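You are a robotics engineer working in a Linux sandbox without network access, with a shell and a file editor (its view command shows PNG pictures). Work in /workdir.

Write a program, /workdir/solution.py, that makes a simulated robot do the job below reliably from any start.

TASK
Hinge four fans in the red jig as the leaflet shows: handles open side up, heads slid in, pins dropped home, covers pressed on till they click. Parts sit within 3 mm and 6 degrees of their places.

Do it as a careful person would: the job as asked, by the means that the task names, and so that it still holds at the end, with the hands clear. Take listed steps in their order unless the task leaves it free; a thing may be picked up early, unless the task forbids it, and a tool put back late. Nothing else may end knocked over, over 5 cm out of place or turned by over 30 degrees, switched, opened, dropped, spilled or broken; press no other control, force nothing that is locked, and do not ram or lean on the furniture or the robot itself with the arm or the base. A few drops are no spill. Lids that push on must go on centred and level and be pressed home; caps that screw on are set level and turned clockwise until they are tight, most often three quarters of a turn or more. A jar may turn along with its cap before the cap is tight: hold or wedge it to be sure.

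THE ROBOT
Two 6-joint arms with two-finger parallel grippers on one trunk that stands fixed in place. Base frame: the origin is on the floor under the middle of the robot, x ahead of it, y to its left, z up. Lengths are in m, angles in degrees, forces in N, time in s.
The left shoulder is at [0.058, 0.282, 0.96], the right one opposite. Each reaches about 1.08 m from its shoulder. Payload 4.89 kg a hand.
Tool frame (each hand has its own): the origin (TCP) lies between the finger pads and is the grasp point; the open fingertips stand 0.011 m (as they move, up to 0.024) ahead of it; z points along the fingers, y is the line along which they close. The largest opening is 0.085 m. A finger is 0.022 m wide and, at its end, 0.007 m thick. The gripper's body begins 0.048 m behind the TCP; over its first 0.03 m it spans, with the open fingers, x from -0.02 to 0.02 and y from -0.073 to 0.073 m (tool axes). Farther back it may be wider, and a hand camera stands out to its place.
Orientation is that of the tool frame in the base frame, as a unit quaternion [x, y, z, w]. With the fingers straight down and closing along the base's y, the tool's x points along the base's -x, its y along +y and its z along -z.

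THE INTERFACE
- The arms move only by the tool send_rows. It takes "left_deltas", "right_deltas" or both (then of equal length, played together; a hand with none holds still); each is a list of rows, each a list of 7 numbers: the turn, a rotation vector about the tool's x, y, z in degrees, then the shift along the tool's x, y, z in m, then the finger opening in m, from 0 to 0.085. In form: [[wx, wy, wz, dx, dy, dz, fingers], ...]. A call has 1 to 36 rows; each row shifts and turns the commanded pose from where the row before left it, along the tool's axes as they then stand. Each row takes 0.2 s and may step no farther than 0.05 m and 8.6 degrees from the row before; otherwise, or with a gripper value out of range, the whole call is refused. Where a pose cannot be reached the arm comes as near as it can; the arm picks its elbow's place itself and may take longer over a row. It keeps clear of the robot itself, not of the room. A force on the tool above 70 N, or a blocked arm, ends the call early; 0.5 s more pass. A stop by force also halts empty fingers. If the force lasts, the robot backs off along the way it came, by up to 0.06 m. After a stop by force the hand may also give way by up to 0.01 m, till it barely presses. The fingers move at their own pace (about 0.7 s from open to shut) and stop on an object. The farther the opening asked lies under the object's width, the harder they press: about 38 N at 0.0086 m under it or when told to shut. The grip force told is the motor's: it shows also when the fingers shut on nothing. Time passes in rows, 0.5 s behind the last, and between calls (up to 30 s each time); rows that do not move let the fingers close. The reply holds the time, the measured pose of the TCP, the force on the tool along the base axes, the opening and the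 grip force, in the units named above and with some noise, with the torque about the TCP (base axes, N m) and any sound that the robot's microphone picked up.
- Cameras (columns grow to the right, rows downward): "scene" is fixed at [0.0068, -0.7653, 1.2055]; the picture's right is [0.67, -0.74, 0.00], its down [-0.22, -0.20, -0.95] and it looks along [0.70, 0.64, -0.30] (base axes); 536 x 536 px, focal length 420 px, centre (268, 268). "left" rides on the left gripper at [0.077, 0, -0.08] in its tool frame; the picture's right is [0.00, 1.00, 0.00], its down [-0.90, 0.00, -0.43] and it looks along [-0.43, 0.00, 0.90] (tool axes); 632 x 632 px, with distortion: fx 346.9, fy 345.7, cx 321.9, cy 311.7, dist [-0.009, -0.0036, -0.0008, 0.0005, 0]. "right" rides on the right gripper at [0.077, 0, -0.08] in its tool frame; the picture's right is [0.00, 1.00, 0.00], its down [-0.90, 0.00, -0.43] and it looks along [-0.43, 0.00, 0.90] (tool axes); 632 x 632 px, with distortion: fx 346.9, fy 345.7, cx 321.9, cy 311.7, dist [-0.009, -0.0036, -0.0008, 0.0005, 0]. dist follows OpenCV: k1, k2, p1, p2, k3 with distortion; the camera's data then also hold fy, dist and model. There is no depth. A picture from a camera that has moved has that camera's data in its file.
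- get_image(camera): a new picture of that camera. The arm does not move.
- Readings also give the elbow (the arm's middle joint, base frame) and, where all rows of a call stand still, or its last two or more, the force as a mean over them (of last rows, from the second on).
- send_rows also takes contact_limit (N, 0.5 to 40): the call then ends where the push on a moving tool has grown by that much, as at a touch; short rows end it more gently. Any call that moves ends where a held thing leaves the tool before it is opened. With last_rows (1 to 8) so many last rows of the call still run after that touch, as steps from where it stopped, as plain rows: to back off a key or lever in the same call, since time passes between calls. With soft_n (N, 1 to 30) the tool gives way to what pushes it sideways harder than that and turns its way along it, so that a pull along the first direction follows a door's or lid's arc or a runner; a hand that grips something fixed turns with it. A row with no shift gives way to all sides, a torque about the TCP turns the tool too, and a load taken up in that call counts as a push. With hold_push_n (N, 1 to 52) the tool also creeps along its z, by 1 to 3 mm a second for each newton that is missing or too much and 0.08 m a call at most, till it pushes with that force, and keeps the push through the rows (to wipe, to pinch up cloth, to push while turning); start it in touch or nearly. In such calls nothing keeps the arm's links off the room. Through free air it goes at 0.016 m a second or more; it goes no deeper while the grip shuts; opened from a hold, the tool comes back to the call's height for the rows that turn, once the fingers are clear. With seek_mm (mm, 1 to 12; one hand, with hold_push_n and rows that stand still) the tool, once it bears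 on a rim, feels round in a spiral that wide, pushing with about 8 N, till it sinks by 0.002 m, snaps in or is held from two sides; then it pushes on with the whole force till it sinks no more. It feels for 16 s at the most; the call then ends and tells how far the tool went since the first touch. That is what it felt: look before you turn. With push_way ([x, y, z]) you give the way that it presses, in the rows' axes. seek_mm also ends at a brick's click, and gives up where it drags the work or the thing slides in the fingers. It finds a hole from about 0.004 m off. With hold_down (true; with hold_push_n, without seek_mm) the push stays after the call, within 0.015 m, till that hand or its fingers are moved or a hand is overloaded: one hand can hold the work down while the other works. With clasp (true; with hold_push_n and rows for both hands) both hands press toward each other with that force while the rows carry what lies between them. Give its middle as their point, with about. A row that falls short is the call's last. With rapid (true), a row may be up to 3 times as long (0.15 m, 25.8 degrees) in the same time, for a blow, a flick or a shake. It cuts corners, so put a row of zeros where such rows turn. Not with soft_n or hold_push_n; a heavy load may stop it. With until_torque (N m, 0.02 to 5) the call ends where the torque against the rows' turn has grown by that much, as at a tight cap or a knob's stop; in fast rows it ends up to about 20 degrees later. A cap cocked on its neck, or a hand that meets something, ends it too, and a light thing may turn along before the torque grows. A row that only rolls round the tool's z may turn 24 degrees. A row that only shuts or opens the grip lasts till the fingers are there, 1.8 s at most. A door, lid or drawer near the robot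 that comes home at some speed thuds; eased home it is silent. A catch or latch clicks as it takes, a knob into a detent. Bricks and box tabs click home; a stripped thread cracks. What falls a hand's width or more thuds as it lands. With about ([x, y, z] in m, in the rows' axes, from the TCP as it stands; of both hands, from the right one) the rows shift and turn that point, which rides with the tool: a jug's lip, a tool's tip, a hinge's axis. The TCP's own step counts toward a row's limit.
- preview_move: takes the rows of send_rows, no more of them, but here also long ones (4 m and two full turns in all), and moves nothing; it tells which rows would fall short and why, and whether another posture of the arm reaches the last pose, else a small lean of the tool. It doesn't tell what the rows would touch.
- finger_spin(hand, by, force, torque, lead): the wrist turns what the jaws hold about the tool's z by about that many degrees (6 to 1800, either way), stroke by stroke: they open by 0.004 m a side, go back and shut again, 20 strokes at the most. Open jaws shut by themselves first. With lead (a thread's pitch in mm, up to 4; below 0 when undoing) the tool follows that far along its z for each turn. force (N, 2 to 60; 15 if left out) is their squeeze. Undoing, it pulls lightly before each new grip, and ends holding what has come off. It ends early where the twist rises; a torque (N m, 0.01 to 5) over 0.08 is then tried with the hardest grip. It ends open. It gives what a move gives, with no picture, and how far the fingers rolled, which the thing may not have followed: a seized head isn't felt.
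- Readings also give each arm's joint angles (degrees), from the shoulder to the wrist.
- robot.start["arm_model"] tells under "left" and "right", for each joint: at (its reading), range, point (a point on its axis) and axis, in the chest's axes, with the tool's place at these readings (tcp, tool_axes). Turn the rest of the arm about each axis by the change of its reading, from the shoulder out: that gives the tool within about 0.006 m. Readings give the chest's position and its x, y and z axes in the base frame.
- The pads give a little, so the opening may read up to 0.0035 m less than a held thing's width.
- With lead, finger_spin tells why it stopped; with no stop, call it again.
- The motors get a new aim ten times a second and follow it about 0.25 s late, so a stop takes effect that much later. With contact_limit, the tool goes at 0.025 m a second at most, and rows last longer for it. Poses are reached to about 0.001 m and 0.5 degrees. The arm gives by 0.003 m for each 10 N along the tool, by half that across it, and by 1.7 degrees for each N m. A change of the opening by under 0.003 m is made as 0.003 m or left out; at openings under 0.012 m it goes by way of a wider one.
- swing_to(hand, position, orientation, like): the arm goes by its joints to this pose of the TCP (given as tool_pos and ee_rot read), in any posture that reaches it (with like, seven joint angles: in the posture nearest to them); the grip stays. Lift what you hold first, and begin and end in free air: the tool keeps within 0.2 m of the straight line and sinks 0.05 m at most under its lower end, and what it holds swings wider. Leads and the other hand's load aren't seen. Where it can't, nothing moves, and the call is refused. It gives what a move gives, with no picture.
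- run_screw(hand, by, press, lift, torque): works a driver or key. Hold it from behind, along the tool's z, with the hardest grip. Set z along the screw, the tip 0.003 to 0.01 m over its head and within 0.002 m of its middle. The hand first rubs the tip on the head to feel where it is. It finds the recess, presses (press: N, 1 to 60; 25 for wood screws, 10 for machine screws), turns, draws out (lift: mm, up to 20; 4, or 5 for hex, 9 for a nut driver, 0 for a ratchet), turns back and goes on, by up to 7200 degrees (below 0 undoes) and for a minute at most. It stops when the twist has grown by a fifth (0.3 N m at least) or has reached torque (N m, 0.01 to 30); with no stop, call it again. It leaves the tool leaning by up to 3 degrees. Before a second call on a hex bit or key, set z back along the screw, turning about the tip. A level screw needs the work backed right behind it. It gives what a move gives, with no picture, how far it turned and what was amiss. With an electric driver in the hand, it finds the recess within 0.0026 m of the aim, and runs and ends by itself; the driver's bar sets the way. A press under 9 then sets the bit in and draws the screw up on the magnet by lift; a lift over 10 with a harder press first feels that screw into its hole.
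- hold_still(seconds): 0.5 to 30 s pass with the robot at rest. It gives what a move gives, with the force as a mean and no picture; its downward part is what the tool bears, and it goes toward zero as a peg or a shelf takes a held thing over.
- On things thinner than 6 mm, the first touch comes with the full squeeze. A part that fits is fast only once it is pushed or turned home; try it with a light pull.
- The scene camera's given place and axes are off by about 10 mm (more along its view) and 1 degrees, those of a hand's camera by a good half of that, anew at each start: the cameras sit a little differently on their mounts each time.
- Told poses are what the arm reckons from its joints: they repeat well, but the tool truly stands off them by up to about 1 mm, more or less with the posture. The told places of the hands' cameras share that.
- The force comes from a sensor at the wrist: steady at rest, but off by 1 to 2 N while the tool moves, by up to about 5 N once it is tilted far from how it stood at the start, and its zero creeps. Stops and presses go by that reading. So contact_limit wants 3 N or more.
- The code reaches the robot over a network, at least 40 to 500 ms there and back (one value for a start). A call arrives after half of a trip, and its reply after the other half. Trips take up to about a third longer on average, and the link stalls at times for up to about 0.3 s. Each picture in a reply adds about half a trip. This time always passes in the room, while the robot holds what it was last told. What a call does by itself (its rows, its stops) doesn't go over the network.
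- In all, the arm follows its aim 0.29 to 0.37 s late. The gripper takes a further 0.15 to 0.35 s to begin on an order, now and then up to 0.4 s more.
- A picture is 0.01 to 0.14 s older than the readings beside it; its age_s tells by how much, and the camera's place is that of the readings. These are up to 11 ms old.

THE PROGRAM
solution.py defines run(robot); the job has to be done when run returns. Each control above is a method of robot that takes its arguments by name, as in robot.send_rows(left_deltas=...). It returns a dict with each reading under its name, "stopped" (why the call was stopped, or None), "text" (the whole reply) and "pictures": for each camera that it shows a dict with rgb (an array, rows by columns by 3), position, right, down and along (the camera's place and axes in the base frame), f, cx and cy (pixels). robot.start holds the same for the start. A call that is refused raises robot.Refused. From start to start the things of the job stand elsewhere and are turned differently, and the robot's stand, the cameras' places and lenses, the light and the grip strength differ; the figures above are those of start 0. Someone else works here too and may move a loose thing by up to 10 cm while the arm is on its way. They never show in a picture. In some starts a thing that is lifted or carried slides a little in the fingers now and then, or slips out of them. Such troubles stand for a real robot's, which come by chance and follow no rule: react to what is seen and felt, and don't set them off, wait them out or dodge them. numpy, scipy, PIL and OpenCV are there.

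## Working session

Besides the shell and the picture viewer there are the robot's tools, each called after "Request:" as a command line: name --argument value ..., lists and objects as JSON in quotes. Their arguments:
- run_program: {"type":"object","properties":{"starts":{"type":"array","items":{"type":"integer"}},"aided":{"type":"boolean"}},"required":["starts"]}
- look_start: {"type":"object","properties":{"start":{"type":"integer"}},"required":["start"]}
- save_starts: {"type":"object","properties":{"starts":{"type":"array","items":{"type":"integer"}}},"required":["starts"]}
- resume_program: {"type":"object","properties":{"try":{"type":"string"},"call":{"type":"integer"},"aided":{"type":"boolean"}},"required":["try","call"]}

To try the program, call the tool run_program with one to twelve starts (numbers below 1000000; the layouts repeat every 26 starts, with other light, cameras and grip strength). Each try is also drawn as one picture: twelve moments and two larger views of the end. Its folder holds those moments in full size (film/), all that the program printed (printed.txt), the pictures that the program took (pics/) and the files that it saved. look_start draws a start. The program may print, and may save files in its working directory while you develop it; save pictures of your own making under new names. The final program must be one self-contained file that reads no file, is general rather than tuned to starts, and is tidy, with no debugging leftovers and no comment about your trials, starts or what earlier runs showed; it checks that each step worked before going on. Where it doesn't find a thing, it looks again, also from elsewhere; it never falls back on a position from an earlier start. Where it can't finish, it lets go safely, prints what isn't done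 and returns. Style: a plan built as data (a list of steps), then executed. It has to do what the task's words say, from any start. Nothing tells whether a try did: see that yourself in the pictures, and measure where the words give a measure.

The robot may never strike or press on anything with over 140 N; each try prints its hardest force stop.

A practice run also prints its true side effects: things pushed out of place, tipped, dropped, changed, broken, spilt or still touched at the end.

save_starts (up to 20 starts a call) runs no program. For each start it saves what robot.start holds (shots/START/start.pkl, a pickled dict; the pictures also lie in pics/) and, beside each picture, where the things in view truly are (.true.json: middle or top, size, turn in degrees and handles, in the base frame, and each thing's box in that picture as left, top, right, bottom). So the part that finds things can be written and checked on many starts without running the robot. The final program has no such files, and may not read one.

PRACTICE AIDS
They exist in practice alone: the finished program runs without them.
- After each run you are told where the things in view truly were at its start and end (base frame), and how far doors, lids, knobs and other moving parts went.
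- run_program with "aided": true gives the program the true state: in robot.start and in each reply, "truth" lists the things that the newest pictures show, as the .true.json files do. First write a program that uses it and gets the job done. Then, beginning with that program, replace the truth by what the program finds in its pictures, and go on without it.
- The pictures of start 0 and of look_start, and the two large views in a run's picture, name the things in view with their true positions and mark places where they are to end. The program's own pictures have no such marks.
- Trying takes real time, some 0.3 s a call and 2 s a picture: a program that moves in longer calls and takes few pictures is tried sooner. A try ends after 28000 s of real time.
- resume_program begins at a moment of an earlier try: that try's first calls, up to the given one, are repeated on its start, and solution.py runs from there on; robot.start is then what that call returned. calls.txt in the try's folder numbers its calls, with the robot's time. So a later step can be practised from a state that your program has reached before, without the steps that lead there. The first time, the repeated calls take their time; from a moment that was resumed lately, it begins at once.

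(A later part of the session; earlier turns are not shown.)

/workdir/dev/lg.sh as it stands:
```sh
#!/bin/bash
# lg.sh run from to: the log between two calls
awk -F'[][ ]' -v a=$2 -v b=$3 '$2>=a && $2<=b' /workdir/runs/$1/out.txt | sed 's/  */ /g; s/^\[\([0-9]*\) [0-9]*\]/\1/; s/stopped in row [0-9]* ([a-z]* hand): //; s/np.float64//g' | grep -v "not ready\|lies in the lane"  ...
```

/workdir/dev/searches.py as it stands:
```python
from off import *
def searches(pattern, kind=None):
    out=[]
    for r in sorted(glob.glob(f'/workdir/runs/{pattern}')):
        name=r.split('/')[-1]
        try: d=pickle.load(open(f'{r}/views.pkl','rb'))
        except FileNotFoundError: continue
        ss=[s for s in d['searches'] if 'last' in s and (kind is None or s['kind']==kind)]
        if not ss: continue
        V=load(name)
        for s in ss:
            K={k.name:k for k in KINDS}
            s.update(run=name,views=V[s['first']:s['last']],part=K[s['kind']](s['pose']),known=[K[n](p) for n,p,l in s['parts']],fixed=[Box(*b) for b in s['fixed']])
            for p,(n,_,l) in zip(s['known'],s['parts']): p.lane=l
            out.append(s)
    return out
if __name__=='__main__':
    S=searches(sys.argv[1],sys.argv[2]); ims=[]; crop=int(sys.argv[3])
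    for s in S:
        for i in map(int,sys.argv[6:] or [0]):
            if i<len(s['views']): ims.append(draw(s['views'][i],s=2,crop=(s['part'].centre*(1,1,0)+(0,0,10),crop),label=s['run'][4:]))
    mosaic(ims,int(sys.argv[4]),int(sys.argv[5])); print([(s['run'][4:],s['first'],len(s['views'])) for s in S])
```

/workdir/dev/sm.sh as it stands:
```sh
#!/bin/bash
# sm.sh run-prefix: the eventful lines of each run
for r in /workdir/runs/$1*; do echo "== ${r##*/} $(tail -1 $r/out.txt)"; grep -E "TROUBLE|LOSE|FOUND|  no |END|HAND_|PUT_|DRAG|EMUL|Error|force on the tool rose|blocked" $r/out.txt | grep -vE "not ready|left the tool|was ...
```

```bash
cd /workdir; for r in runs/038*; do echo "${r##*/} $(tail -1 $r/out.txt) drops: $(grep -o 'EMULATED DROP.*' $r/out.txt | cut -d' ' -f3 | tr '\n' ' ')"; grep -E "TROUBLE|Error|force on the tool rose|blocked|DRAG" $r/out.txt | grep -v "left the tool\|not ready\|lies in the lane" | sed 's/  */ /g; s/^\[\([0-9]*\) [0-9]*\]/\1/; s/TROUBLE //' | cut -c1-90 | uniq | head -8; done
```

```text
038_start66 [451 1078] RESULT 32 of 32 drops: handle handle cover 
137 the handle did not come up with the hand
038_start67 [584 1441] RESULT 32 of 32 drops: handle handle head pin pin cover 
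64 the handle did not come up with the hand
106 the handle did not come up with the hand
379 the pin did not come up with the hand
038_start68 [469 1098] RESULT 32 of 32 drops: head pin cover cover 
038_start69 [1132 3097] RESULT 26 of 32 drops: handle handle head head pin pin cover 
420 DRAG plan ('left', array([ 54.6, 139.1, 79.8, 0. , 0. , 0. ]), array([-67., -43., 0.])
427 the pin had to be moved into the open
450 DRAG plan ('left', array([ 54.6, 139.1, 79.8, 0. , 0. , 0. ]), array([-67., -43., 0.])
457 the pin had to be moved into the open
480 DRAG plan ('left', array([ 54.6, 139.1, 79.8, 0. , 0. , 0. ]), array([-67., -43., 0.])
486 the pin had to be moved into the open
509 DRAG plan ('left', array([ 54.6, 139.1, 79.8, 0. , 0. , 0. ]), array([-67., -43., 0.])
515 the pin had to be moved into the open
038_start70 [645 1707] RESULT 26 of 32 drops: handle head head pin cover cover 
133 DRAG plan ('left', array([247.5, 450.5, 40.4, 29.1, 19.2, -55. ]), array([-19., -46., 
138 the handle had to be moved into the open
158 DRAG plan ('left', array([247.6, 450.3, 40.2, 29.1, 19.2, -55. ]), array([-23., -44., 
163 the handle had to be moved into the open
183 DRAG plan ('left', array([247.5, 450.4, 40.2, 29.1, 19.2, -55. ]), array([-23., -44., 
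188 the handle had to be moved into the open
208 DRAG plan ('left', array([247.6, 450.4, 40.3, 29.1, 19.2, -55. ]), array([-23., -44., 
213 the handle had to be moved into the open
038_start71 [486 1344] RESULT 28 of 32 drops: handle head head pin 
229 the head did not come up with the hand
304 DRAG plan ('right', array([ 41. , 15.3, 61.7, 15. , 0. , -90. ]), array([-78., -17., 0
309 the pin had to be moved into the open
338 the pin did not come between the fingers
364 DRAG plan ('right', array([46.2, 19.1, 61.9, 0. , 0. , 60. ]), array([-37., -34., 0.])
368 the pin had to be moved into the open
378 DRAG plan None 4.5
397 DRAG plan None 4.2
```

```bash
cd /workdir; W=165 N=34 dev/sm.sh 038_start70; W=165 N=16 dev/lg.sh 038_start70 96 140
```

```text
== 038_start70 [645 1707] RESULT 26 of 32
109 DROP handle
123 no handle v39-43 [200. 474. 15.] 
133 FOUND handle v44-48 [200. 500. 15.] [208.6 486.8 11. 89.3 -0. 156.4]
133 DRAG plan ('left', ([247.5, 450.5, 40.4, 29.1, 19.2, -55. ]), ([-19., -46., 0.]), True, (-24.6)) 1.7
138 LOSE handle None [189.5 440.6 11. 89.3 -0. 156.4] had to be moved into the open (0.97, 147)
138 TROUBLE the handle had to be moved into the open
148 no handle v49-53 [197. 459. 15.] 
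158 FOUND handle v54-58 [200. 500. 15.] [208.7 486.7 10.8 89.4 0. 156.4]
158 DRAG plan ('left', ([247.6, 450.3, 40.2, 29.1, 19.2, -55. ]), ([-23., -44., 0.]), True, (-16.7)) 1.7
163 LOSE handle None [185.6 442.4 10.8 89.4 0. 156.4] had to be moved into the open (0.97, 147)
163 TROUBLE the handle had to be moved into the open
173 no handle v59-63 [193. 460. 15.] 
183 no handle v64-68 [200. 500. 15.] 
183 FOUND handle v64-68 [200. 500. 15.] [208.7 486.8 10.8 89.3 -0. 156.4]
183 DRAG plan ('left', ([247.5, 450.4, 40.2, 29.1, 19.2, -55. ]), ([-23., -44., 0.]), True, (-24.6)) 1.8
188 LOSE handle None [185.6 442.4 10.8 89.3 -0. 156.4] had to be moved into the open (0.97, 147)
188 TROUBLE the handle had to be moved into the open
198 no handle v69-73 [193. 460. 15.] 
208 FOUND handle v74-78 [200. 500. 15.] [208.8 486.8 10.9 89.4 0. 156.4]
208 DRAG plan ('left', ([247.6, 450.4, 40.3, 29.1, 19.2, -55. ]), ([-23., -44., 0.]), True, (-16.6)) 2.0
213 LOSE handle None [185.7 442.4 10.9 89.4 0. 156.4] had to be moved into the open (0.97, 147)
213 TROUBLE the handle had to be moved into the open
224 no handle v79-83 [194. 460. 15.] 
224 FOUND handle v79-83 [194. 460. 15.] [208.6 486.8 11. 89.3 0.1 156.4]
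224 DRAG plan ('left', ([247.5, 450.4, 40.5, 29.1, 19.2, -55. ]), ([-19., -46., 0.]), True, (-24.6)) 2.1
229 LOSE handle None [189.5 440.6 11. 89.3 0.1 156.4] had to be moved into the open (0.97, 147)
229 TROUBLE the handle had to be moved into the open
239 no handle v84-88 [197. 459. 15.] 
249 FOUND handle v89-93 [200. 500. 15.] [208.7 486.7 10.9 89.1 -0.1 156.4]
249 DRAG plan ('left', ([247.6, 450.4, 40.2, 29.1, 19.2, -55. ]), ([-23., -44., 0.]), True, (-16.6)) 1.9
254 LOSE handle None [185.6 442.4 10.9 89.1 -0.1 156.4] had to be moved into the open (0.97, 147)
254 TROUBLE the handle had to be moved into the open
265 no handle v94-98 [193. 460. 15.] 
275 FOUND handle v99-103 [200. 500. 15.] [208.7 486.8 10.7 89.1 0. 156.4]
96 load handle v35 d [-0.06 0.04 -0.01 0.03 0.05 -0.01] sc [0.97, 0.97] w 20.7
97 ease left 0.38 [0.69 0.18 0.29] F [-0.5 1.1 -0.2]
98 left STOP touch at [-2.44 44.57 63.35] F [-1.4 1. 0.8] w 20.7
98 ease left 5.64 [ 0.45 -0.03 5.62] F [-1.4 1. 0.8]
101 see handle v36 [ 0. 44.9 14.8 -0. 0.2 0.2] d [-0.15 -0.28 -0.16 -0.02 0.17 0.18] sc 0.99 131
101 STEP mount handle 135.0
101 grip handle left cost 9.8 at [199.6 471.6 -0.1 0. 0.1 152. ] start 7.6 28.150000000000002 hold 57 0.0 lean 35
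103 see handle v37 [200.1 471.4 0.2 -0. 0. 152.1] d [-0.58 -0.15 0.24 -0.04 -0.08 0.06] sc 0.97 147
108 load handle v38 d [ 1.32 -0.4 1.72 -0.06 -0.21 0.13] sc [0.6, 0.76] w 20.7
109 EMULATED DROP handle
110 left STOP the held thing left the tool at [197.31 459.51 107.76] F [-1.3 0.7 0.9] w 12.4
110 TROUBLE the left arm was held up: the held thing left the tool
111 LOSE handle None [204.8 483.1 71.2 -33.1 -0.2 152.3] was let go (0.97, 147)
113 STEP mount handle 135.0
113 SEARCH handle [204.8 483.1 71.2 -33.1 -0.2 152.3] from v 39
123 no handle v39-43 [200. 474. 15.] 
```

```bash
cd /workdir; cat dev/dragtest.py; cat dev/taketest.py
```

```text
from searches import *
import time
def eul(p): return np.r_[p[:3,3], Rotation.from_matrix(p[:3,:3]).as_euler('xyz', degrees=True)].round().astype(int)
def arms_of(s):
    n=int(s['run'].split('start')[1]); arms=[Arm(Rob(n),k) for k in ('right','left')]
    for a in arms:
        a.reckon_from(a.origin); a.reckon_from(inverse(s['views'][0].origin))
    return tuple(arms)
if __name__=='__main__':
  for run,first in (('031_start26',76),('031_start26',111),('031_start27',99),('031_start27',104),('031_start28',88),('031_start28',94),('031_start28',101)):
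    s=[s for s in searches(run,'pin') if s['first']==first][0]; p=s['part']; p.pose=p.plainest(s['found']); arms=arms_of(s)
    obs=s['fixed']+[b for k in s['known'] for b in k.boxes()]
    for d in (0,1):
        p.drags=d; t=time.time(); r=best_drag(arms,p,obs)
        print(run,eul(p.pose),d,r and (r.arm.name,eul(r.tool@DOWN),r.way.round(),r.on_top,round(r.cost,1)),round(time.time()-t,1))
from dragtest import *
for run,first in (('031_start26',76),('031_start26',81),('031_start26',111),('031_start26',126),('031_start27',99),('031_start27',104),('031_start28',88),('031_start28',94),('031_start28',101),('028_start11',86),('028_start9',115)):
    s=[s for s in searches(run,'pin') if s['first']==first][0]; p=s['part']; arms=arms_of(s)
    nb=[b for k in s['known'] for b in k.boxes()]
    p.pose=p.plainest(settled(Pin,s['found'],s['fixed']+nb))
    t=time.time(); W=ways_to_take(arms,p,s['fixed'],nb); a,st,c=min(W,key=lambda w:w[2].min()); h=p.holds[c.argmin()]
    print(run,eul(p.pose),a.name,'cost',c.min().round(1),'spin',round(twist(inverse(p.pose)@st.pose)[5]),'play',st.play,'hold',c.argmin(),h.width,h.pose[:3,3].round(1),'lean',round(leaning(st.pose@h.pose)),round(time.time()-t,1))
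```

```bash
cd /workdir; ls; ls src dev; cat build.sh; cat dev/mk.sh; wc -l src/*.py; diff -r src src_037 && echo same
```

```text
__pycache__
build.sh
dev
pics
runs
shots
solution.py
src
src_019
src_021
src_025
src_031
src_033
src_037
src_v1
start0
dev:
a.txt
ba.py
ba2.py
base.py
cal.py
cal2.py
cal3.pkl
cal3.py
cams.py
crop.py
dbg.py
dragtest.py
e1.py
ears.py
ed.py
edge.py
fitjig.py
fitparts.py
fs.py
jigs.pkl
kin.py
layouts.py
lg.sh
lib.py
lib_before.py
lib_v1.py
m_left0.png
m_left1.png
m_right0.png
m_right1.png
m_scene0.png
m_scene1.png
mk.sh
mos.py
mosaic.py
o.png
o1.png
o2.png
o3.png
o_c.png
o_cover.png
o_h.png
o_handle.png
o_head.png
o_pin.png
off.py
ortho.py
p1.txt
p2.txt
plan_all.py
r1.txt
r2.txt
refind.py
refit.py
searches.py
seetest.py
show.py
sm.sh
src_v1
t.py
t41.py
t_hand.py
t_wide.py
tab.py
taketest.py
tr.sh
why.py

src:
a_geometry.py
b_shapes.py
c_vision.py
d_arm.py
dev_common.py
dev_drop.py
dev_gather.py
e_parts.py
f_find.py
g_moves.py
h_job.py
i_run.py
#!/bin/bash
# build.sh [dev files...]: the program's parts, then any development hooks
cd /workdir; cat src/[a-z]_*.py > solution.py; cp solution.py dev/lib.py
for f in "$@"; do cat src/dev_$f.py >> solution.py; done
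python3 -m py_compile solution.py && wc -l solution.py
#!/bin/bash
# mk.sh salt handle head pin cover: a development build with that many emulated drops
cd /workdir; ./build.sh common drop; echo "_SALT = $1; _DROPS = dict(handle=$2, head=$3, pin=$4, cover=$5)" >> solution.py
   181 src/a_geometry.py
   213 src/b_shapes.py
   217 src/c_vision.py
   212 src/d_arm.py
   100 src/dev_common.py
    31 src/dev_drop.py
    14 src/dev_gather.py
   347 src/e_parts.py
   232 src/f_find.py
   232 src/g_moves.py
   459 src/h_job.py
    37 src/i_run.py
  2275 total
same
```

```bash
cd /workdir; cat dev/lg.sh dev/sm.sh dev/tr.sh; ls runs 2>/dev/null | tail; ls -d */ | head -50
```

```text
#!/bin/bash
# lg.sh run from to: the log between two calls
awk -F'[][ ]' -v a=$2 -v b=$3 '$2>=a && $2<=b' /workdir/runs/$1/out.txt | sed 's/  */ /g; s/^\[\([0-9]*\) [0-9]*\]/\1/; s/stopped in row [0-9]* ([a-z]* hand): //; s/np.float64//g' | grep -v "not ready\|lies in the lane" | cut -c1-${W:-150} | head -${N:-40}
#!/bin/bash
# sm.sh run-prefix: the eventful lines of each run
for r in /workdir/runs/$1*; do echo "== ${r##*/} $(tail -1 $r/out.txt)"; grep -E "TROUBLE|LOSE|FOUND|  no |END|HAND_|PUT_|DRAG|EMUL|Error|force on the tool rose|blocked" $r/out.txt | grep -vE "not ready|left the tool|was let go|lies in the lane|come up with|^.*TROUBLE the .* (between|drawn|not where|go home)" | sed 's/  */ /g; s/np.float64//g; s/array//g; s/^\[\([0-9]*\) [0-9]*\]/\1/; s/EMULATED //' | uniq | cut -c1-${W:-130} | head -${N:-40}; done
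#!/bin/bash
# tr.sh run-prefix: the troubles of each run
for r in /workdir/runs/$1*; do echo "== ${r##*/} $(tail -1 $r/out.txt)"; grep -E "TROUBLE|Error|force on the tool rose|blocked|DRAG|HAND_O" $r/out.txt | sed 's/  */ /g; s/^\[\([0-9]*\) [0-9]*\]/\1/; s/the [a-z]* arm was held up.*held thing left.*/SLIP/; s/TROUBLE //' | cut -c1-90 | uniq | head -${N:-8}; done
037_start62
037_start63
037_start64
037_start65
038_start66
038_start67
038_start68
038_start69
038_start70
038_start71
__pycache__/
dev/
pics/
runs/
shots/
src/
src_019/
src_021/
src_025/
src_031/
src_033/
src_037/
src_v1/
start0/
```

```bash
cd /workdir; cat src/h_job.py src/i_run.py
```

```text
# ---------------------------------------------------------------------------- the job

# Viewpoints end in a yaw and a tilt; before these stands the distance, or the aim in half sizes of the supply.
JIG_VIEWS = (300, 0, 0), (270, 0, 30), (260, 45, 10), (250, -40, -12), (260, -45, 30), (250, -90, 5), (250, -130, 10)
SURVEY_VIEWS = ((0.15, -0.25, 0, 5), (-0.15, 0.25, 0, -10), (0.5, 0, -30, 15), (-0.5, 0, 30, -15),
                (0, 0.9, 0, 0), (0, -0.9, 0, 0))
SEARCH_VIEWS = (0, -20), (0, 15), (70, 8), (-70, 8), (140, 0), (-140, 0), (35, -5), (-35, -5)


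class Job:
    """What is known of the bench, and the steps that the arms can take there."""

    def __init__(self, robot):
        self.arms = self.right, self.left = Arm(robot, 'right'), Arm(robot, 'left')
        self.fixed, self.parts, self.done = [], [], set()
        self.random = np.random.default_rng(0)

    def part_boxes(self, margin=0.0, but=None):
        return [box for part in self.parts if part is not but and not part.lost for box in part.boxes(margin)]

    def things(self, but=None):
        """What lies on the bench."""
        return self.fixed + self.part_boxes(but=but or self.right.load or self.left.load)

    def obstacles(self, arm):
        """What an arm has to keep clear of."""
        others = [box for other in self.arms if other is not arm for box in other.boxes()]
        return self.fixed + self.part_boxes(but=arm.load) + others

    def loose(self, kind):
        return [part for part in self.parts if isinstance(part, kind) and part.lane is None and not part.lost]

    def mounted(self, kind, lane):
        return next((part for part in self.parts if isinstance(part, kind) and part.lane == lane), None)

    def seat(self, kind, lane):
        """Where the part of this kind belongs in the lane."""
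        if not all(self.mounted(earlier, lane) for earlier in KINDS[:KINDS.index(kind)]):
            raise Trouble('the lane is not ready for it')
        return shift(0, lane, POCKET_FLOOR) if kind is Handle else self.mounted(Handle, lane).pose @ kind.seat

    def lose(self, part, reason):
        """Note that a part is not where it was thought to be. Gives the trouble to raise."""
        self.done -= {step for step in self.done if step[1:] == (type(part), part.lane)}
        part.lane, part.lost, part.searches = None, True, 0
        return Trouble(f'the {part.name} {reason}')

    def make_way(self, arm):
        for other in self.arms:
            if other is not arm and other.load is None and not sits(other.pose, other.home, 20, 20):
                other.travel(other.home, self.obstacles(other))

    def go(self, arm, goal, detours=()):
        """Take one arm to the goal, with the other out of its way."""
        self.make_way(arm)
        arm.travel(goal, self.obstacles(arm), detours)
        if arm.load is not None:
            self.check_grip(arm)

    # ------------------------------------------------------------------------ looking round

    def look_from(self, arm, pose):
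        """A list of the picture from this pose; empty if there is no room for the hand there."""
        self.make_way(arm)
        arm.gap, obstacles = OPEN, self.obstacles(arm)
        if arm.clearance(pose[None], arm.bulk(), obstacles + [UNSEEN])[0] < ROOM or not arm.route(pose, obstacles):
            return []
        self.go(arm, pose)
        return [arm.look()]

    def park(self):
        for arm in self.arms:
            arm.travel(arm.home, self.things())

    def find_jig(self):
        views = []
        for x, y in ((620, -170), (640, -400), (640, 60), (500, -170)):
            views += self.look_from(self.right, shift(x, y, 360) @ pointing())
            jig = spot_jig(views)
            if jig is not None:
                for arm in self.arms:
                    arm.reckon_from(jig)
                self.fixed = SURROUNDINGS + JIG.solids + BOLTS
                return
        raise Trouble('the jig is not to be seen')

    def measure_jig(self, name):
        arm, views = getattr(self, name), []
        arm.look()
        for nearer in (0, 30):
            for distance, yaw, tilt in JIG_VIEWS:
                target = np.array([20, arm.side * 50, 10])
                views += self.look_from(arm, arm.viewpoint(target, distance - nearer, arm.side * yaw, tilt))
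            if calibrate(arm, views):
                return
        raise Trouble(f'the {name} camera does not show the jig well')

    def arm_over(self, y):
        return self.left if y > LANES[0] + 60 else self.right

    def survey(self, kind):
        """Find the parts of a kind where they are laid out, from more places and farther afield while some lack."""
        x, y, half_x, half_y = kind.supply
        arm, views, found = self.arm_over(y), [], []
        for count, (dx, dy, yaw, tilt) in enumerate(SURVEY_VIEWS):
            target = np.array([x + dx * half_x, y + dy * half_y, kind.height])
            views += self.look_from(arm, arm.viewpoint(target, kind.distance, yaw, tilt))
            if len(views) >= 2:
                wider = 100 * (count > 2)
                found = find_parts(kind, views, (x, y, half_x + wider, half_y + wider))[:len(LANES)]
                if len(found) == len(LANES):
                    break
        self.fixed = self.fixed + kind.stands(found)
        missing = [kind(shift(x, y, kind.height)) for _ in LANES[len(found):]]
        self.parts += found + missing
        for part in missing:
            self.lose(part, 'is not with the others')

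    def see(self, part, *views, slack=None, screens=()):
        """Bring the part's pose up to date.

        One picture changes nothing about a faint part, and one doubtful picture nothing about a mounted part.
        """
        if part.is_faint and len(views) == 1:
            return
        found = part.refitted(views, self.part_boxes(0.5, part) + JIG.screens + list(screens), slack)
        if part.lane is not None and len(views) == 1 and found.score < part.good:
            return
        if found.score > 0.8 * part.good:
            part.pose = found.pose
        elif found.count >= 20 * len(views):
            raise self.lose(part, 'is not where it was')

    def see_seated(self, part, lane, *views):
        self.see(part, *views, slack=part.seated_slack)
        if not part.sits_in(self.seat(type(part), lane)):
            raise self.lose(part, 'does not lie in its seat')

    def look_round(self, target, distance, follow_up=True):
        """Look at a place from several sides: note which parts are gone from there, and find those that are lost.

        One that is found off to the side counts only once it has been found again from close by.
        """
        arm, views = self.arm_over(target[1]), []
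        for yaw, tilt in SEARCH_VIEWS:
            if len(views) < 5:
                views += self.look_from(arm, arm.viewpoint(target, distance, yaw, tilt))
        if len(views) < 3:
            return
        nearest_first = sorted(self.parts, key=lambda part: np.linalg.norm(part.centre - target))
        for part in nearest_first:
            if not part.lost and np.linalg.norm(part.centre - target) < 0.55 * distance:
                with suppress(Trouble):
                    if part.lane is None:
                        self.see(part, *views)
                    elif not self.mounted(Pin, part.lane):
                        self.see_seated(part, part.lane, *views)
        lost = [part for part in nearest_first if part.lost]
        for kind in KINDS * 2:
            for part in [part for part in lost if part.lost and isinstance(part, kind)]:
                known = [other for other in self.parts if not other.lost]
                pose = find_stray(part, views, target, known, self.fixed, self.random)
                if pose is None:
                    break
                part.pose, part.lost, part.astray = part.plainest(pose), False, True
        for part in lost * follow_up:
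            if not part.lost and np.linalg.norm((part.centre - target)[:2]) > 0.2 * part.distance:
                part.lost = True
                self.look_round(np.r_[part.centre[:2], target[2]], part.distance, False)

    def search(self, part):
        """Look for a lost part round the place where it was last known, then farther and farther off."""
        step, last = 100 * part.cell, part.centre[:2]
        places = product(np.arange(BENCH_EDGE + step / 2, 230, step), span(500, step))
        part.searches += 1
        for x, y in [last] + sorted(places, key=lambda place: np.linalg.norm(place - last)):
            if part.lost:
                self.look_round(np.array([max(x, BENCH_EDGE + 50), y, 15]), part.distance)

    def find_lost(self, kind):
        """Search for every part that is lost, and once more for one of this kind if no other is left."""
        for part in self.parts * 2:
            if part.lost and part.searches < 1 + (isinstance(part, kind) and not self.loose(kind)):
                self.search(part)

    # ------------------------------------------------------------------------ handling

    def back_off(self, arm, opening, distance=BACK_OFF):
        """Open the fingers and draw them back."""
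        arm.load = None
        arm.set_fingers(opening)
        arm.slide(arm.drawn_in(arm.aim @ shift(z=-distance)), rest=2)

    def let_go(self, arm, distance=BACK_OFF):
        if arm.load.most_drop:
            arm.set_fingers(arm.hold.width + 2)
        self.back_off(arm, arm.hold.width + PLAY, distance)

    def grip(self, take, giver=None):
        """Come to the part, see it once more, and shut the fingers on it."""
        arm, part, hold, planned = take.arm, take.part, take.hold, take.part.pose
        arm.gap = opening = hold.width + take.start.play
        self.go(arm, take.start.pose @ hold.pose @ shift(z=-BACK_OFF - 20 * bool(giver)))
        if giver is None:
            self.see(part, arm.look())
        else:
            self.see(part, arm.look(), slack=(2, 2, 2, 1, 1, 1), screens=giver.boxes())
        if not sits(part.pose, planned, 5, 8):
            raise Trouble(f'the {part.name} has moved')
        tool = part.pose @ inverse(planned) @ take.start.pose @ hold.pose
        untouched = arm.slide(tool @ shift(z=-28)) and arm.slide(tool, step=5, rest=1, contact_limit=8)
        if sits(arm.aim, tool, 3.5, 3):
            # For a thin part, the fingertips feel their way down to what it lies on.
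            deeper = shift(z=-4.5) @ tool
            room = arm.clearance(deeper[None], hand_balls(opening), self.things(part))[0]
            if untouched and hold.shallow and room < -1:
                arm.slide(deeper, step=1, rest=1, contact_limit=3)
            arm.set_fingers(hold.width - 9)
            if arm.has_grip() and 0.75 * hold.width < arm.width < opening - min(take.start.play - 1.5, 6):
                arm.load, arm.hold, arm.taken_at = part, Hold(hold.pose @ inverse(tool) @ arm.aim, hold.width), tool
                return
        self.back_off(arm, opening)
        part.missed.append(hold)
        raise self.lose(part, 'did not come between the fingers')

    def check_grip(self, arm):
        arm.load.pose = arm.pose @ inverse(arm.hold.pose)
        if not arm.has_grip():
            raise Trouble(f'the {arm.load.name} has slipped out of the fingers')

    def take(self, take, seat):
        """Grip the part, lift it and see how it sits in the fingers."""
        arm, part = take.arm, take.part
        self.grip(take)
        lean = twist(inverse(part.pose) @ take.start.pose)[3]
        if sits(part.pose, seat, 22, 20):
            arm.slide(shift(part.entry[0, 3]) @ arm.aim, step=4, contact_limit=8)
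        if not arm.slide(shift(z=LIFT) @ arm.aim, step=10, rest=2):
            raise Trouble(f'the {part.name} did not come up with the hand')
        self.measure_load(arm, arm.look(), lean)

    def measure_load(self, arm, view, lean=0.0):
        """See that the part is still held, and how it now sits between the pads."""
        self.check_grip(arm)
        part = arm.load
        if part.is_faint:
            return
        found = find_in_hand(part, view, arm.width, lean)
        if found.score > 0.5:
            arm.hold, part.pose = Hold(inverse(found.pose) @ view.tool, arm.hold.width), found.pose
        elif not part.shiny:
            raise Trouble(f'the {part.name} is not to be seen in the fingers')

    def carry(self, arm, pose, detours=()):
        """Bring the load to the pose and see how it is then held. Gives the picture."""
        self.go(arm, pose @ arm.hold.pose, [np.array(detour) @ arm.hold.pose for detour in detours])
        view = arm.look()
        self.measure_load(arm, view)
        return view

    def ease(self, arm, pose, force=6.0):
        """Move the load gently to the pose, or until it touches. Gives the way that is left."""
        way = unit((pose - arm.load.pose)[:3, 3])
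        arm.slide(pose @ arm.hold.pose, step=4, rest=1, contact_limit=force)
        self.check_grip(arm)
        return (pose - arm.load.pose)[:3, 3] @ way

    def set_down(self, arm, pose):
        self.carry(arm, shift(z=14) @ pose)
        self.ease(arm, shift(z=-1.5) @ pose)
        arm.load.pose = pose
        self.let_go(arm)

    def hand_over(self, giver, pose, ways):
        self.carry(giver, pose)
        take = ways.best_handover(giver)
        if take is None:
            raise Trouble(f'the other hand cannot get at the {giver.load.name}')
        self.grip(take, giver)
        self.let_go(giver, BACK_OFF + 25)
        self.measure_load(take.arm, take.arm.look())
        return take.arm

    def bear_down(self, arm, tool, force, start, way=NONE):
        """Come down from start above the tool pose with the fingers shut, press and move along the way.

        Gives the height above the pose that was reached.
        """
        arm.gap, arm.heard = 0.0, ''
        self.go(arm, shift(z=start) @ tool)
        arm.slide(shift(z=-5) @ tool, step=3, contact_limit=4)
        arm.slide(shift(*way) @ arm.aim, step=4, rest=9, hold_push_n=force, push_way=list(map(float, -tool[2, :3])))
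        height = arm.pose[2, 3] - tool[2, 3]
        arm.slide(arm.drawn_in(shift(*way + BACK_OFF * Z) @ tool), rest=2)
        return height

    def press(self, point, force, start, way=NONE):
        """Press down on a point and move along the way. Gives the arm and the height reached."""
        tools = np.array([shift(*point) @ pointing(yaw, tilt) @ shift(-8 * (tilt > 0), 0, -fingertip(0))
                          for yaw in (0, 40, -40) for tilt in (0, 8, 16, 24)])
        costs = np.array([strain(arm, shift(z=start) @ tools, hand_balls(0), self.things())
                          + 2 * sits(arm.pose, arm.home, 20, 20) for arm in self.arms])
        row, column = np.unravel_index(costs.argmin(), costs.shape)
        return self.arms[row], self.bear_down(self.arms[row], tools[column], force, start, way)

    def push(self, arm, tool, way):
        """Come down to the tool pose with the fingers shut, and move along the way unless something holds them up."""
        arm.gap = 0.0
        self.go(arm, shift(z=20) @ tool)
        arm.slide(tool, step=3, rest=1, contact_limit=4)
        arm.slide(shift(*way) @ arm.aim, step=3, rest=1, contact_limit=6)
        arm.slide(arm.drawn_in(shift(z=BACK_OFF) @ arm.aim), rest=2)

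    def drag(self, part):
        """Move a part that cannot be gripped towards freer room, if there is a way. It then has to be found again."""
        drag = best_drag(self.arms, part, self.things(part))
        part.drags += 1
        if drag is None:
            return
        if drag.on_top:
            self.bear_down(drag.arm, drag.tool, 5, 20, drag.way)
        else:
            self.push(drag.arm, drag.tool, drag.way)
        part.pose = shift(*drag.way) @ part.pose
        raise self.lose(part, 'had to be moved into the open')

    def put_down(self, arm):
        """Lower the load as it is held, where it was taken or on the nearest free place, and let it go."""
        if np.linalg.norm((arm.pose - arm.taken_at)[:2, 3]) > 10:
            balls, here = arm.bulk(), arm.aim.copy()
            here[:2, 3] = 0
            lowest = (apply(here, balls[:, :3])[:, 2] - balls[:, 3]).min()
            tools = grid(np.arange(-100, 160, 20), span(480, 20), [14 - lowest]) @ here
            costs = strain(arm, tools, balls + (0, 0, 0, 8), self.things(), 120)
            costs += np.linalg.norm((tools - arm.aim)[:, :2, 3], axis=1) / 100
            # The load may hang lower than it is thought to.
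            goal, obstacles = shift(z=25) @ tools[costs.argmin()], self.obstacles(arm)
            raised = obstacles + [box.moved(shift(z=30)) for box in obstacles]
            if costs.min() < np.inf and (way := arm.route(goal, raised) or arm.route(goal, obstacles)):
                arm.play(way, rest=2)
        if arm.has_grip():
            arm.slide(shift(z=-LIFT - 20) @ arm.aim, step=4, rest=1, contact_limit=5)

    def recover(self):
        """After a step that failed: free the hands. What they held has to be found again."""
        for arm in self.arms:
            if arm.load is not None:
                arm.set_fingers(arm.gap)
                if arm.has_grip():
                    self.put_down(arm)
                arm.load.pose = arm.pose @ inverse(arm.hold.pose)
                self.lose(arm.load, 'was let go')
                self.let_go(arm)

    # ------------------------------------------------------------------------ mounting a part

    def insert(self, arm, seat):
        """Move the load along its legs into the seat. If it jams, take it out again and give False."""
        part, passed = arm.load, [arm.aim]
        drop = drop_height(part, seat, arm.hold)
        for leg in part.legs:
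            offset = shift(z=max(drop - leg.offset[2, 3], 0) if drop else 0) @ leg.offset
            if self.ease(arm, offset @ seat, leg.force) > leg.short:
                for pose in passed[::-1]:
                    arm.slide(pose, step=6, rest=1)
                self.check_grip(arm)
                return False
            passed.append(arm.aim)
        return True

    def seat_load(self, arm, end, lane):
        """Hold the part before its seat, measure both in one picture, put it in and let it go."""
        part, handle = arm.load, self.mounted(Handle, lane)
        spin = inverse(self.seat(type(part), lane)) @ end
        for nudge in part.nudges:
            view = self.carry(arm, part.entry @ end, part.detours(part.entry @ end))
            if handle is None:
                seen = fit(JIG, ORIGIN, [view], (1, 1, 0.5, 0.1, 0.1, 0.2), (3, 2, 1.5), self.part_boxes(1.0)).pose
            else:
                seen = ORIGIN
                self.see(handle, view)
            seat = seen @ self.seat(type(part), lane)
            if self.insert(arm, seat @ spin @ shift(*nudge)):
                self.let_go(arm)
                part.pose = seat
                return
        raise Trouble(f'the {part.name} does not go in')

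    def choose(self, kind, seat):
        """Which part to take for the seat, one that is astray first, and its ways there."""
        loose = self.loose(kind)
        for stray in [part for part in loose if part.astray] + [None] * any(not part.astray for part in loose):
            if stray and len(stray.missed) >= 3 * (stray.drags + 1):
                self.drag(stray)
            ways = Ways(self.arms, kind, seat, self.things(stray))
            take = ways.best_take([stray] if stray else [part for part in loose if not part.astray], self.fixed,
                                  lambda part: self.part_boxes(but=part))
            if take:
                return ways, take
            if stray and stray.drags < 6:
                self.drag(stray)
        raise Trouble(f'no loose {kind.name} is within reach')

    def bring(self, kind, lane):
        """Get a loose part into its seat, taking it anew on the way if need be. Gives the part and the arm."""
        seat = self.seat(kind, lane)
        for _ in range(5):
            ways, take = self.choose(kind, seat)
            self.take(take, seat)
            arm, end = take.arm, ways.best_end(take.arm)
            for _ in range(2):
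                if end and end.sort == MEETING:
                    arm = self.hand_over(arm, end.pose, ways)
                    end = ways.best_end(arm)
            if not end or end.sort == MEETING:
                raise Trouble(f'the {kind.name} cannot be brought to the lane as it is held')
            if end.sort == SEAT:
                self.seat_load(arm, end.pose, lane)
                return take.part, arm
            self.set_down(arm, end.pose)
        raise Trouble(f'no {kind.name} gets to the lane')

    def mount(self, kind, lane):
        """Bring a part into its seat in the lane, unless one has fallen there, and see that it lies well."""
        self.find_lost(kind)
        seat = self.seat(kind, lane)
        part = next((part for part in self.loose(kind) if part.sits_in(seat)), None)
        if part is None:
            part, arm = self.bring(kind, lane)
            if kind is not Pin:
                view = arm.look()
                if kind is not Handle:
                    self.see(self.mounted(Handle, lane), view)
                self.see_seated(part, lane, view)
        part.lane, part.astray = lane, False

    def press_home(self, kind, lane):
        """Press a pin until it is flush, or a cover until it clicks."""
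        part, seat = self.mounted(kind, lane), self.seat(kind, lane)
        if part is None:
            raise Trouble(f'no {kind.name} lies in the lane')
        short = (inverse(part.pose) @ seat)[0, 3]
        for force in kind.forces:
            if kind is Cover and short > 1.6:
                self.press(part.pose[:3, 3], 5, kind.press_from, (short + 3) * X)
            short = 2.0
            arm, height = self.press(seat[:3, 3], force, kind.press_from)
            if kind is Pin:
                view = arm.look()
                self.see(self.mounted(Handle, lane), view)
                home = height < 1.5 and Pin.shows_flush(view, self.seat(kind, lane))
            else:
                home = 'snap' in arm.heard or 'click' in arm.heard
            if home:
                part.pose = seat
                return
        raise self.lose(part, 'does not go home')


# ---------------------------------------------------------------------------- the plan

LOOKING = [
    (Job.find_jig,),
    (Job.measure_jig, 'right'), (Job.survey, Pin), (Job.survey, Head),
    (Job.measure_jig, 'left'), (Job.survey, Cover), (Job.survey, Handle),
]
MOUNTING = [
    *[(Job.mount, Handle, lane) for lane in LANES[::-1]],
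    *[(Job.mount, Head, lane) for lane in LANES],
    *[(action, Pin, lane) for lane in LANES for action in (Job.mount, Job.press_home)],
    *[(action, Cover, lane) for lane in LANES[::-1] for action in (Job.mount, Job.press_home)],
]
PLAN = LOOKING + MOUNTING + [(Job.park,)]
TRIES = 14


def run(robot):
    """Take the first step that is not done and has a try to spare, until none is left. Mount nothing unseen."""
    job, tries, reasons = Job(robot), Counter(), {}
    while steps := [step for step in PLAN if step not in job.done and tries[step] < TRIES
                    and (step not in MOUNTING or job.done >= set(LOOKING))]:
        step = action, *arguments = steps[0]
        tries[step] += 1
        try:
            action(job, *arguments)
            job.done.add(step)
        except (Trouble, robot.Refused) as trouble:
            reasons[step] = trouble
            with suppress(Trouble, robot.Refused):
                job.recover()
    for step in PLAN:
        if step not in job.done:
            words = [getattr(word, '__name__', word) for word in step]
            print('Not done:', *words, '-', reasons.get(step, 'not reached'))
```

```bash
cd /workdir; cat src/g_moves.py
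```

```text
# ---------------------------------------------------------------------------- choosing a carry

BACK_OFF, LIFT = 45.0, 30.0     # the straight way onto a part, and up with it
SEAT, SPOT, MEETING = range(3)  # where a carry ends: in the seat, on a free spot of the bench, at the other hand
DETOUR_COSTS = 0.0, 6.0, 15.0
MEETING_POINT = -20, 220, 165

Take = namedtuple('Take', 'cost arm part start hold')
End = namedtuple('End', 'cost sort pose')
Drag = namedtuple('Drag', 'cost arm tool way on_top')


def tightness(spare, room):
    """A cost that grows as reach and room run short, endless where they run out."""
    spare, room = np.maximum(spare, 0), np.maximum(room, 0)
    cost = 1.5 * np.exp(-spare / 15) + 10 * np.exp(-spare / 2) + 3 * np.exp(-room / 2.5) + 10 * np.exp(-room / 0.6)
    return np.where((spare > 0) & (room > 0), cost, np.inf)


def strain(arm, tools, balls, obstacles, most_lean=78):
    """For each tool pose the cost of coming to it along the fingers and of leaving it upwards."""
    spare, room = np.zeros((2, len(tools)))
    stages = tools, tools @ shift(z=-BACK_OFF), shift(z=LIFT) @ tools
    able = leaning(tools) < most_lean
    spare[able] = np.min([arm.posture(poses[able]).spare for poses in stages], 0)
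    able = spare > 0
    for poses in stages[:2]:
        found = arm.clearance(poses[able], balls, obstacles)
        room[able] = found if poses is tools else np.minimum(room[able], found)
        able = room > 0
    return tightness(spare, room) + (leaning(tools) / 35) ** 2 + (1 + tools[:, 0, 0]) / 8


def strains(arm, tools, gaps, obstacles):
    """The same for a table of tool poses with an opening for each column."""
    costs = np.zeros(tools.shape[:2])
    for gap in set(gaps):
        same = gaps == gap
        found = strain(arm, tools[:, same].reshape(-1, 4, 4), hand_balls(gap), obstacles)
        costs[:, same] = found.reshape(len(tools), -1)
    return costs


def tools_at(poses, holds):
    """A table of tool poses, a row for each pose of the part and a column for each hold; and the widths."""
    tools = np.reshape(poses, (-1, 1, 4, 4)) @ np.array([hold.pose for hold in holds])
    return tools, np.array([hold.width for hold in holds])


def drop_height(kind, seat, hold):
    """How far above its seat a part has to be let go for the fingertips to stay off the handle."""
    lowest = apply(seat @ hold.pose, hold.tips)[:, 2].min()
    return max(POCKET_FLOOR + HANDLE_TOP + 1 - lowest, 0) if kind.most_drop else 0.0


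@cache
def clashes(hold, kind):
    """While one hand has the part by this hold: the cost of each of the kind's holds for the other."""
    boxes = [box.moved(hold.pose) for play in (0, PLAY) for box in hand_boxes(hold.width + play)]
    facing = np.array([other.pose[:3, 2] @ hold.pose[:3, 2] < 0.25 for other in kind.holds])
    balls, room = np.array([other.sweep for other in kind.holds])[facing], np.zeros(len(facing))
    room[facing] = room_round(balls[..., :3], balls[..., 3], boxes)
    return tightness(np.inf, room - 1)


def ways_to_take(arms, part, fixed, neighbours):
    """For each arm and each way to come at the part, the cost of every hold.

    None may pinch a neighbour too, and those like one that has missed the part cost more.
    """
    ways, obstacles = [], fixed + neighbours + part.boxes()
    doubts = np.array([sum((hold.width == miss.width) + 3 * (hold is miss) for miss in part.missed)
                       for hold in part.holds])
    shut = np.array([hold.balls() for hold in part.holds])
    for start in part.starts():
        tools, widths = tools_at(start.pose, part.holds)
        points = apply(start.pose, shut[..., :3].reshape(-1, 3)).reshape(len(shut), -1, 3)
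        extra = np.where(room_round(points, shut[..., 3], neighbours) > 0.3, start.dislike + doubts, np.inf)
        ways += [(arm, start, strains(arm, tools, widths + start.play, obstacles)[0] + extra) for arm in arms]
        if len(ways) == len(arms) and min(costs.min() for _, _, costs in ways) < 1.5:
            break
    return ways


def fingertips_at(spots):
    """Tool poses, turned and leaning in many ways, with the middle of the shut fingertips at each spot."""
    turns = grid(yaw=range(0, 360, 30))[:, None] @ grid(roll=both_ways(15, 28) + [0], pitch=(0, 20, -20)) @ DOWN
    return np.array([shift(*spot) @ turns @ shift(z=-fingertip(0)) for spot in spots]).reshape(-1, 4, 4)


def shifting_tools(part, way, on_top):
    """Tool poses from which the shut fingertips move the part along the way: on top of it, or close behind it."""
    points, balls = apply(part.pose, part.hull), hand_balls(0)
    if on_top:
        tops = points[points[:, 2] > points[:, 2].max() - 2]
        tools = fingertips_at(tops[np.linspace(0, len(tops) - 1, 5).astype(int)] + 1.5 * Z)
        tools = (tools[:, None] @ grid((0, 8, -8), (0, 4.5, -4.5))).reshape(-1, 4, 4)
    else:
        back, side = -unit(way), unit(np.cross(way, Z))
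        rear = ((points - part.centre) @ back)[np.abs((points - part.centre) @ side) < 12].max()
        tools = fingertips_at([part.centre + (rear + gap) * back + aside * side
                               for gap in (6, 9, 12, 15) for aside in (0, 5, -5)])
        tools[:, 2, 3] += points[:, 2].min() + 1 - (apply(tools, balls[:, :3])[..., 2] - balls[:, 3]).min(1)
    room = room_round(apply(tools, balls[:, :3]), balls[:, 3], part.boxes())
    return tools[(room > 1 - on_top) & (room < 5)]


def best_drag(arms, part, obstacles):
    """How to move a part into freer room, or None. Drawing it and pushing it are favoured by turns."""
    points, balls, choices = apply(part.pose, part.hull), hand_balls(0), []
    walls = [box for box in obstacles if box.corners[:, 2].max() > points[:, 2].min() + 1.5]
    ways = np.vstack([arc(NONE, length, 72)[0] for length in (9, 15, 30, 50, 80)])
    room = np.array([room_round(points + share * ways[:, None], 0.0, walls) for share in np.linspace(0, 1, 12)])
    free = (room.min(0) > min(room[0, 0], 1) - 1) & (points[:, 0].min() + ways[:, 0] > BENCH_EDGE + 40)
    overhead = room_round(part.centre + 45 * Z + ways[:, None], 20.0, walls)
    costs = np.where(free, np.linalg.norm(ways, axis=1) / 20 - room[-1] - overhead / 2, np.inf)
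    for on_top in (True, False):
        fitting = np.where(part.slides(ways) | (not on_top), costs, np.inf) + 8 * (on_top == part.drags % 2)
        for index in np.argsort(fitting)[:40:4]:
            tools = shifting_tools(part, ways[index], on_top)
            tools = np.random.default_rng(0).permutation(tools)[:1000]
            for arm in arms * (len(tools) > 0):
                along = [strain(arm, shift(*share * ways[index]) @ tools, balls, obstacles) for share in (0, 0.5, 1)]
                totals = np.max(along, 0) + fitting[index]
                choices.append(Drag(totals.min(), arm, tools[totals.argmin()], ways[index], on_top))
    return min((drag for drag in choices if drag.cost < np.inf), key=lambda drag: drag.cost, default=None)


class Ways:
    """The ways of a kind of part to one seat: straight there, or taken anew from the bench or the other hand."""

    def __init__(self, arms, kind, seat, obstacles):
        self.arms, self.kind, self.seat, self.obstacles = arms, kind, seat, obstacles
        self.ends, self.tables, self.rest = [], [], {}
        self.allow_more()

    def other(self, arm):
        return self.arms[arm is self.arms[0]]

    def poses(self, sort):
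        """The poses of the part at which a carry of this sort may end."""
        kind = self.kind
        if sort == SEAT:
            return self.seat @ grid(yaw=kind.spins)
        if sort == MEETING:
            turns = Rotation.random(1200, random_state=0).as_rotvec(degrees=True)
            return shift(*MEETING_POINT) @ frames(np.c_[0 * turns, turns]) @ shift(*-np.array(kind.middle))
        poses = shift(20, 260) @ grid(span(135, 27), span(216, 27), yaw=range(0, 360, 30)) @ kind.rests[0]
        points = apply(poses, kind.hull)
        room = room_round(points, 0.0, [box for box in self.obstacles if box.corners[:, 2].max() > 1])
        poses = poses[(room > 16) & (points[..., 0].min(1) > BENCH_EDGE + 50)]
        return np.random.default_rng(0).permutation(poses)[:250]

    def table(self, sort, arm, holds, fall=0.0):
        """The cost of being there: a row for each end of this sort, a column for each hold."""
        kind, (tools, widths) = self.kind, tools_at(self.ends[sort], holds)
        if sort == SPOT:
            far = np.linalg.norm((self.ends[sort] - self.seat)[:, :2, 3], axis=1, keepdims=True)
            return strains(arm, shift(z=fall) @ tools, widths + PLAY, self.obstacles) + far / 400
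        if sort == SEAT:
            drops = np.array([drop_height(kind, self.seat, hold) for hold in holds])
            lifts = np.array([shift(z=drop + 3 * (drop > 0)) for drop in drops])
            costs = [strains(arm, move @ tools, widths + PLAY, self.obstacles) for move in (lifts, kind.entry)]
            too_high = np.where(drops > 1.3 * kind.most_drop, np.inf, np.maximum(drops - kind.most_drop, 0) ** 2 / 2)
            return np.max(costs, 0) + np.abs(kind.spins)[:, None] / 50 + too_high
        # At a meeting each arm keeps to its own side.
        costs, facing = np.full(tools.shape[:2], np.inf), -arm.side * tools[..., 1, 2] > 0.45
        body = hand_balls(OPEN)[hand_balls(OPEN)[:, 3] > 20]
        middle = Box((-900, 0, 0), (900, -arm.side * 900, 900), shift(y=MEETING_POINT[1] - arm.side * 50))
        costs[facing] = strain(arm, tools[facing], body, self.obstacles + [UNSEEN, middle], 100) / 3
        return costs

    def onward(self, sort, arm, holds):
        """The cost of all that follows, for the same rows and columns."""
        if sort == SEAT:
            return 0.0
        if sort == SPOT:
            anew = np.hstack([self.tables[sort][each] + self.rest[each] for each in self.arms])
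            return anew.min(1, keepdims=True) + DETOUR_COSTS[sort]
        anew = self.tables[sort][self.other(arm)] + self.rest[self.other(arm)]
        return np.stack([(anew + clashes(hold, self.kind)).min(1) for hold in holds], 1) + DETOUR_COSTS[sort]

    def allow_more(self):
        """Reckon with one more sort of end, and find anew what each hold costs from its grip to the seat."""
        sort, holds = len(self.ends), self.kind.holds
        self.ends.append(self.poses(sort))
        self.tables.append({arm: self.table(sort, arm, holds) for arm in self.arms})
        for _ in range(sort + 1):
            totals = {arm: np.vstack([tables[arm] + self.onward(k, arm, holds) for k, tables in enumerate(self.tables)])
                      for arm in self.arms}
            self.rest = {arm: totals[arm].min(0) + [hold.dislike for hold in holds] for arm in self.arms}

    def cheapest(self, choices):
        """The best of the choices, with more sorts of end allowed as long as they may pay. None if all are endless."""
        best = min(choices(), key=lambda choice: choice.cost)
        if len(self.ends) <= MEETING and best.cost > DETOUR_COSTS[len(self.ends)] * 1.3 + 4:
            self.allow_more()
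            return self.cheapest(choices)
        return best if best.cost < np.inf else None

    def best_take(self, parts, fixed, neighbours):
        """Which of the parts to take next, and how. The nearest goes first, so that none is carried over another."""
        nearest = min(apart(part.pose, self.seat)[0] for part in parts)
        ways = [(part, arm, start, costs + (apart(part.pose, self.seat)[0] - nearest) / 80) for part in parts
                for arm, start, costs in ways_to_take(self.arms, part, fixed, neighbours(part)) if costs.min() < np.inf]

        def choices():
            for part, arm, start, costs in ways:
                totals = costs + self.rest[arm]
                yield Take(totals.min(), arm, part, start, part.holds[totals.argmin()])

        return self.cheapest(choices) if ways else None

    def best_end(self, arm):
        """Where to bring the part as the arm now holds it."""
        def choices():
            for sort, poses in enumerate(self.ends):
                totals = (self.table(sort, arm, [arm.hold], fall=4) + self.onward(sort, arm, [arm.hold]))[:, 0]
                yield End(totals.min(), sort, poses[totals.argmin()])

        return self.cheapest(choices)

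    def best_handover(self, giver):
        """How the other hand best takes the part that the giver holds out."""
        arm, part = self.other(giver), giver.load
        nearest = np.abs(self.ends[MEETING] - part.pose)[:, :3, :3].sum((1, 2)).argmin()
        totals = self.tables[MEETING][arm][nearest] + self.rest[arm] + clashes(giver.hold, self.kind)
        if totals.min() < np.inf:
            return Take(totals.min(), arm, part, Start(part.pose, PLAY, 0.0), part.holds[totals.argmin()])
        return None
```

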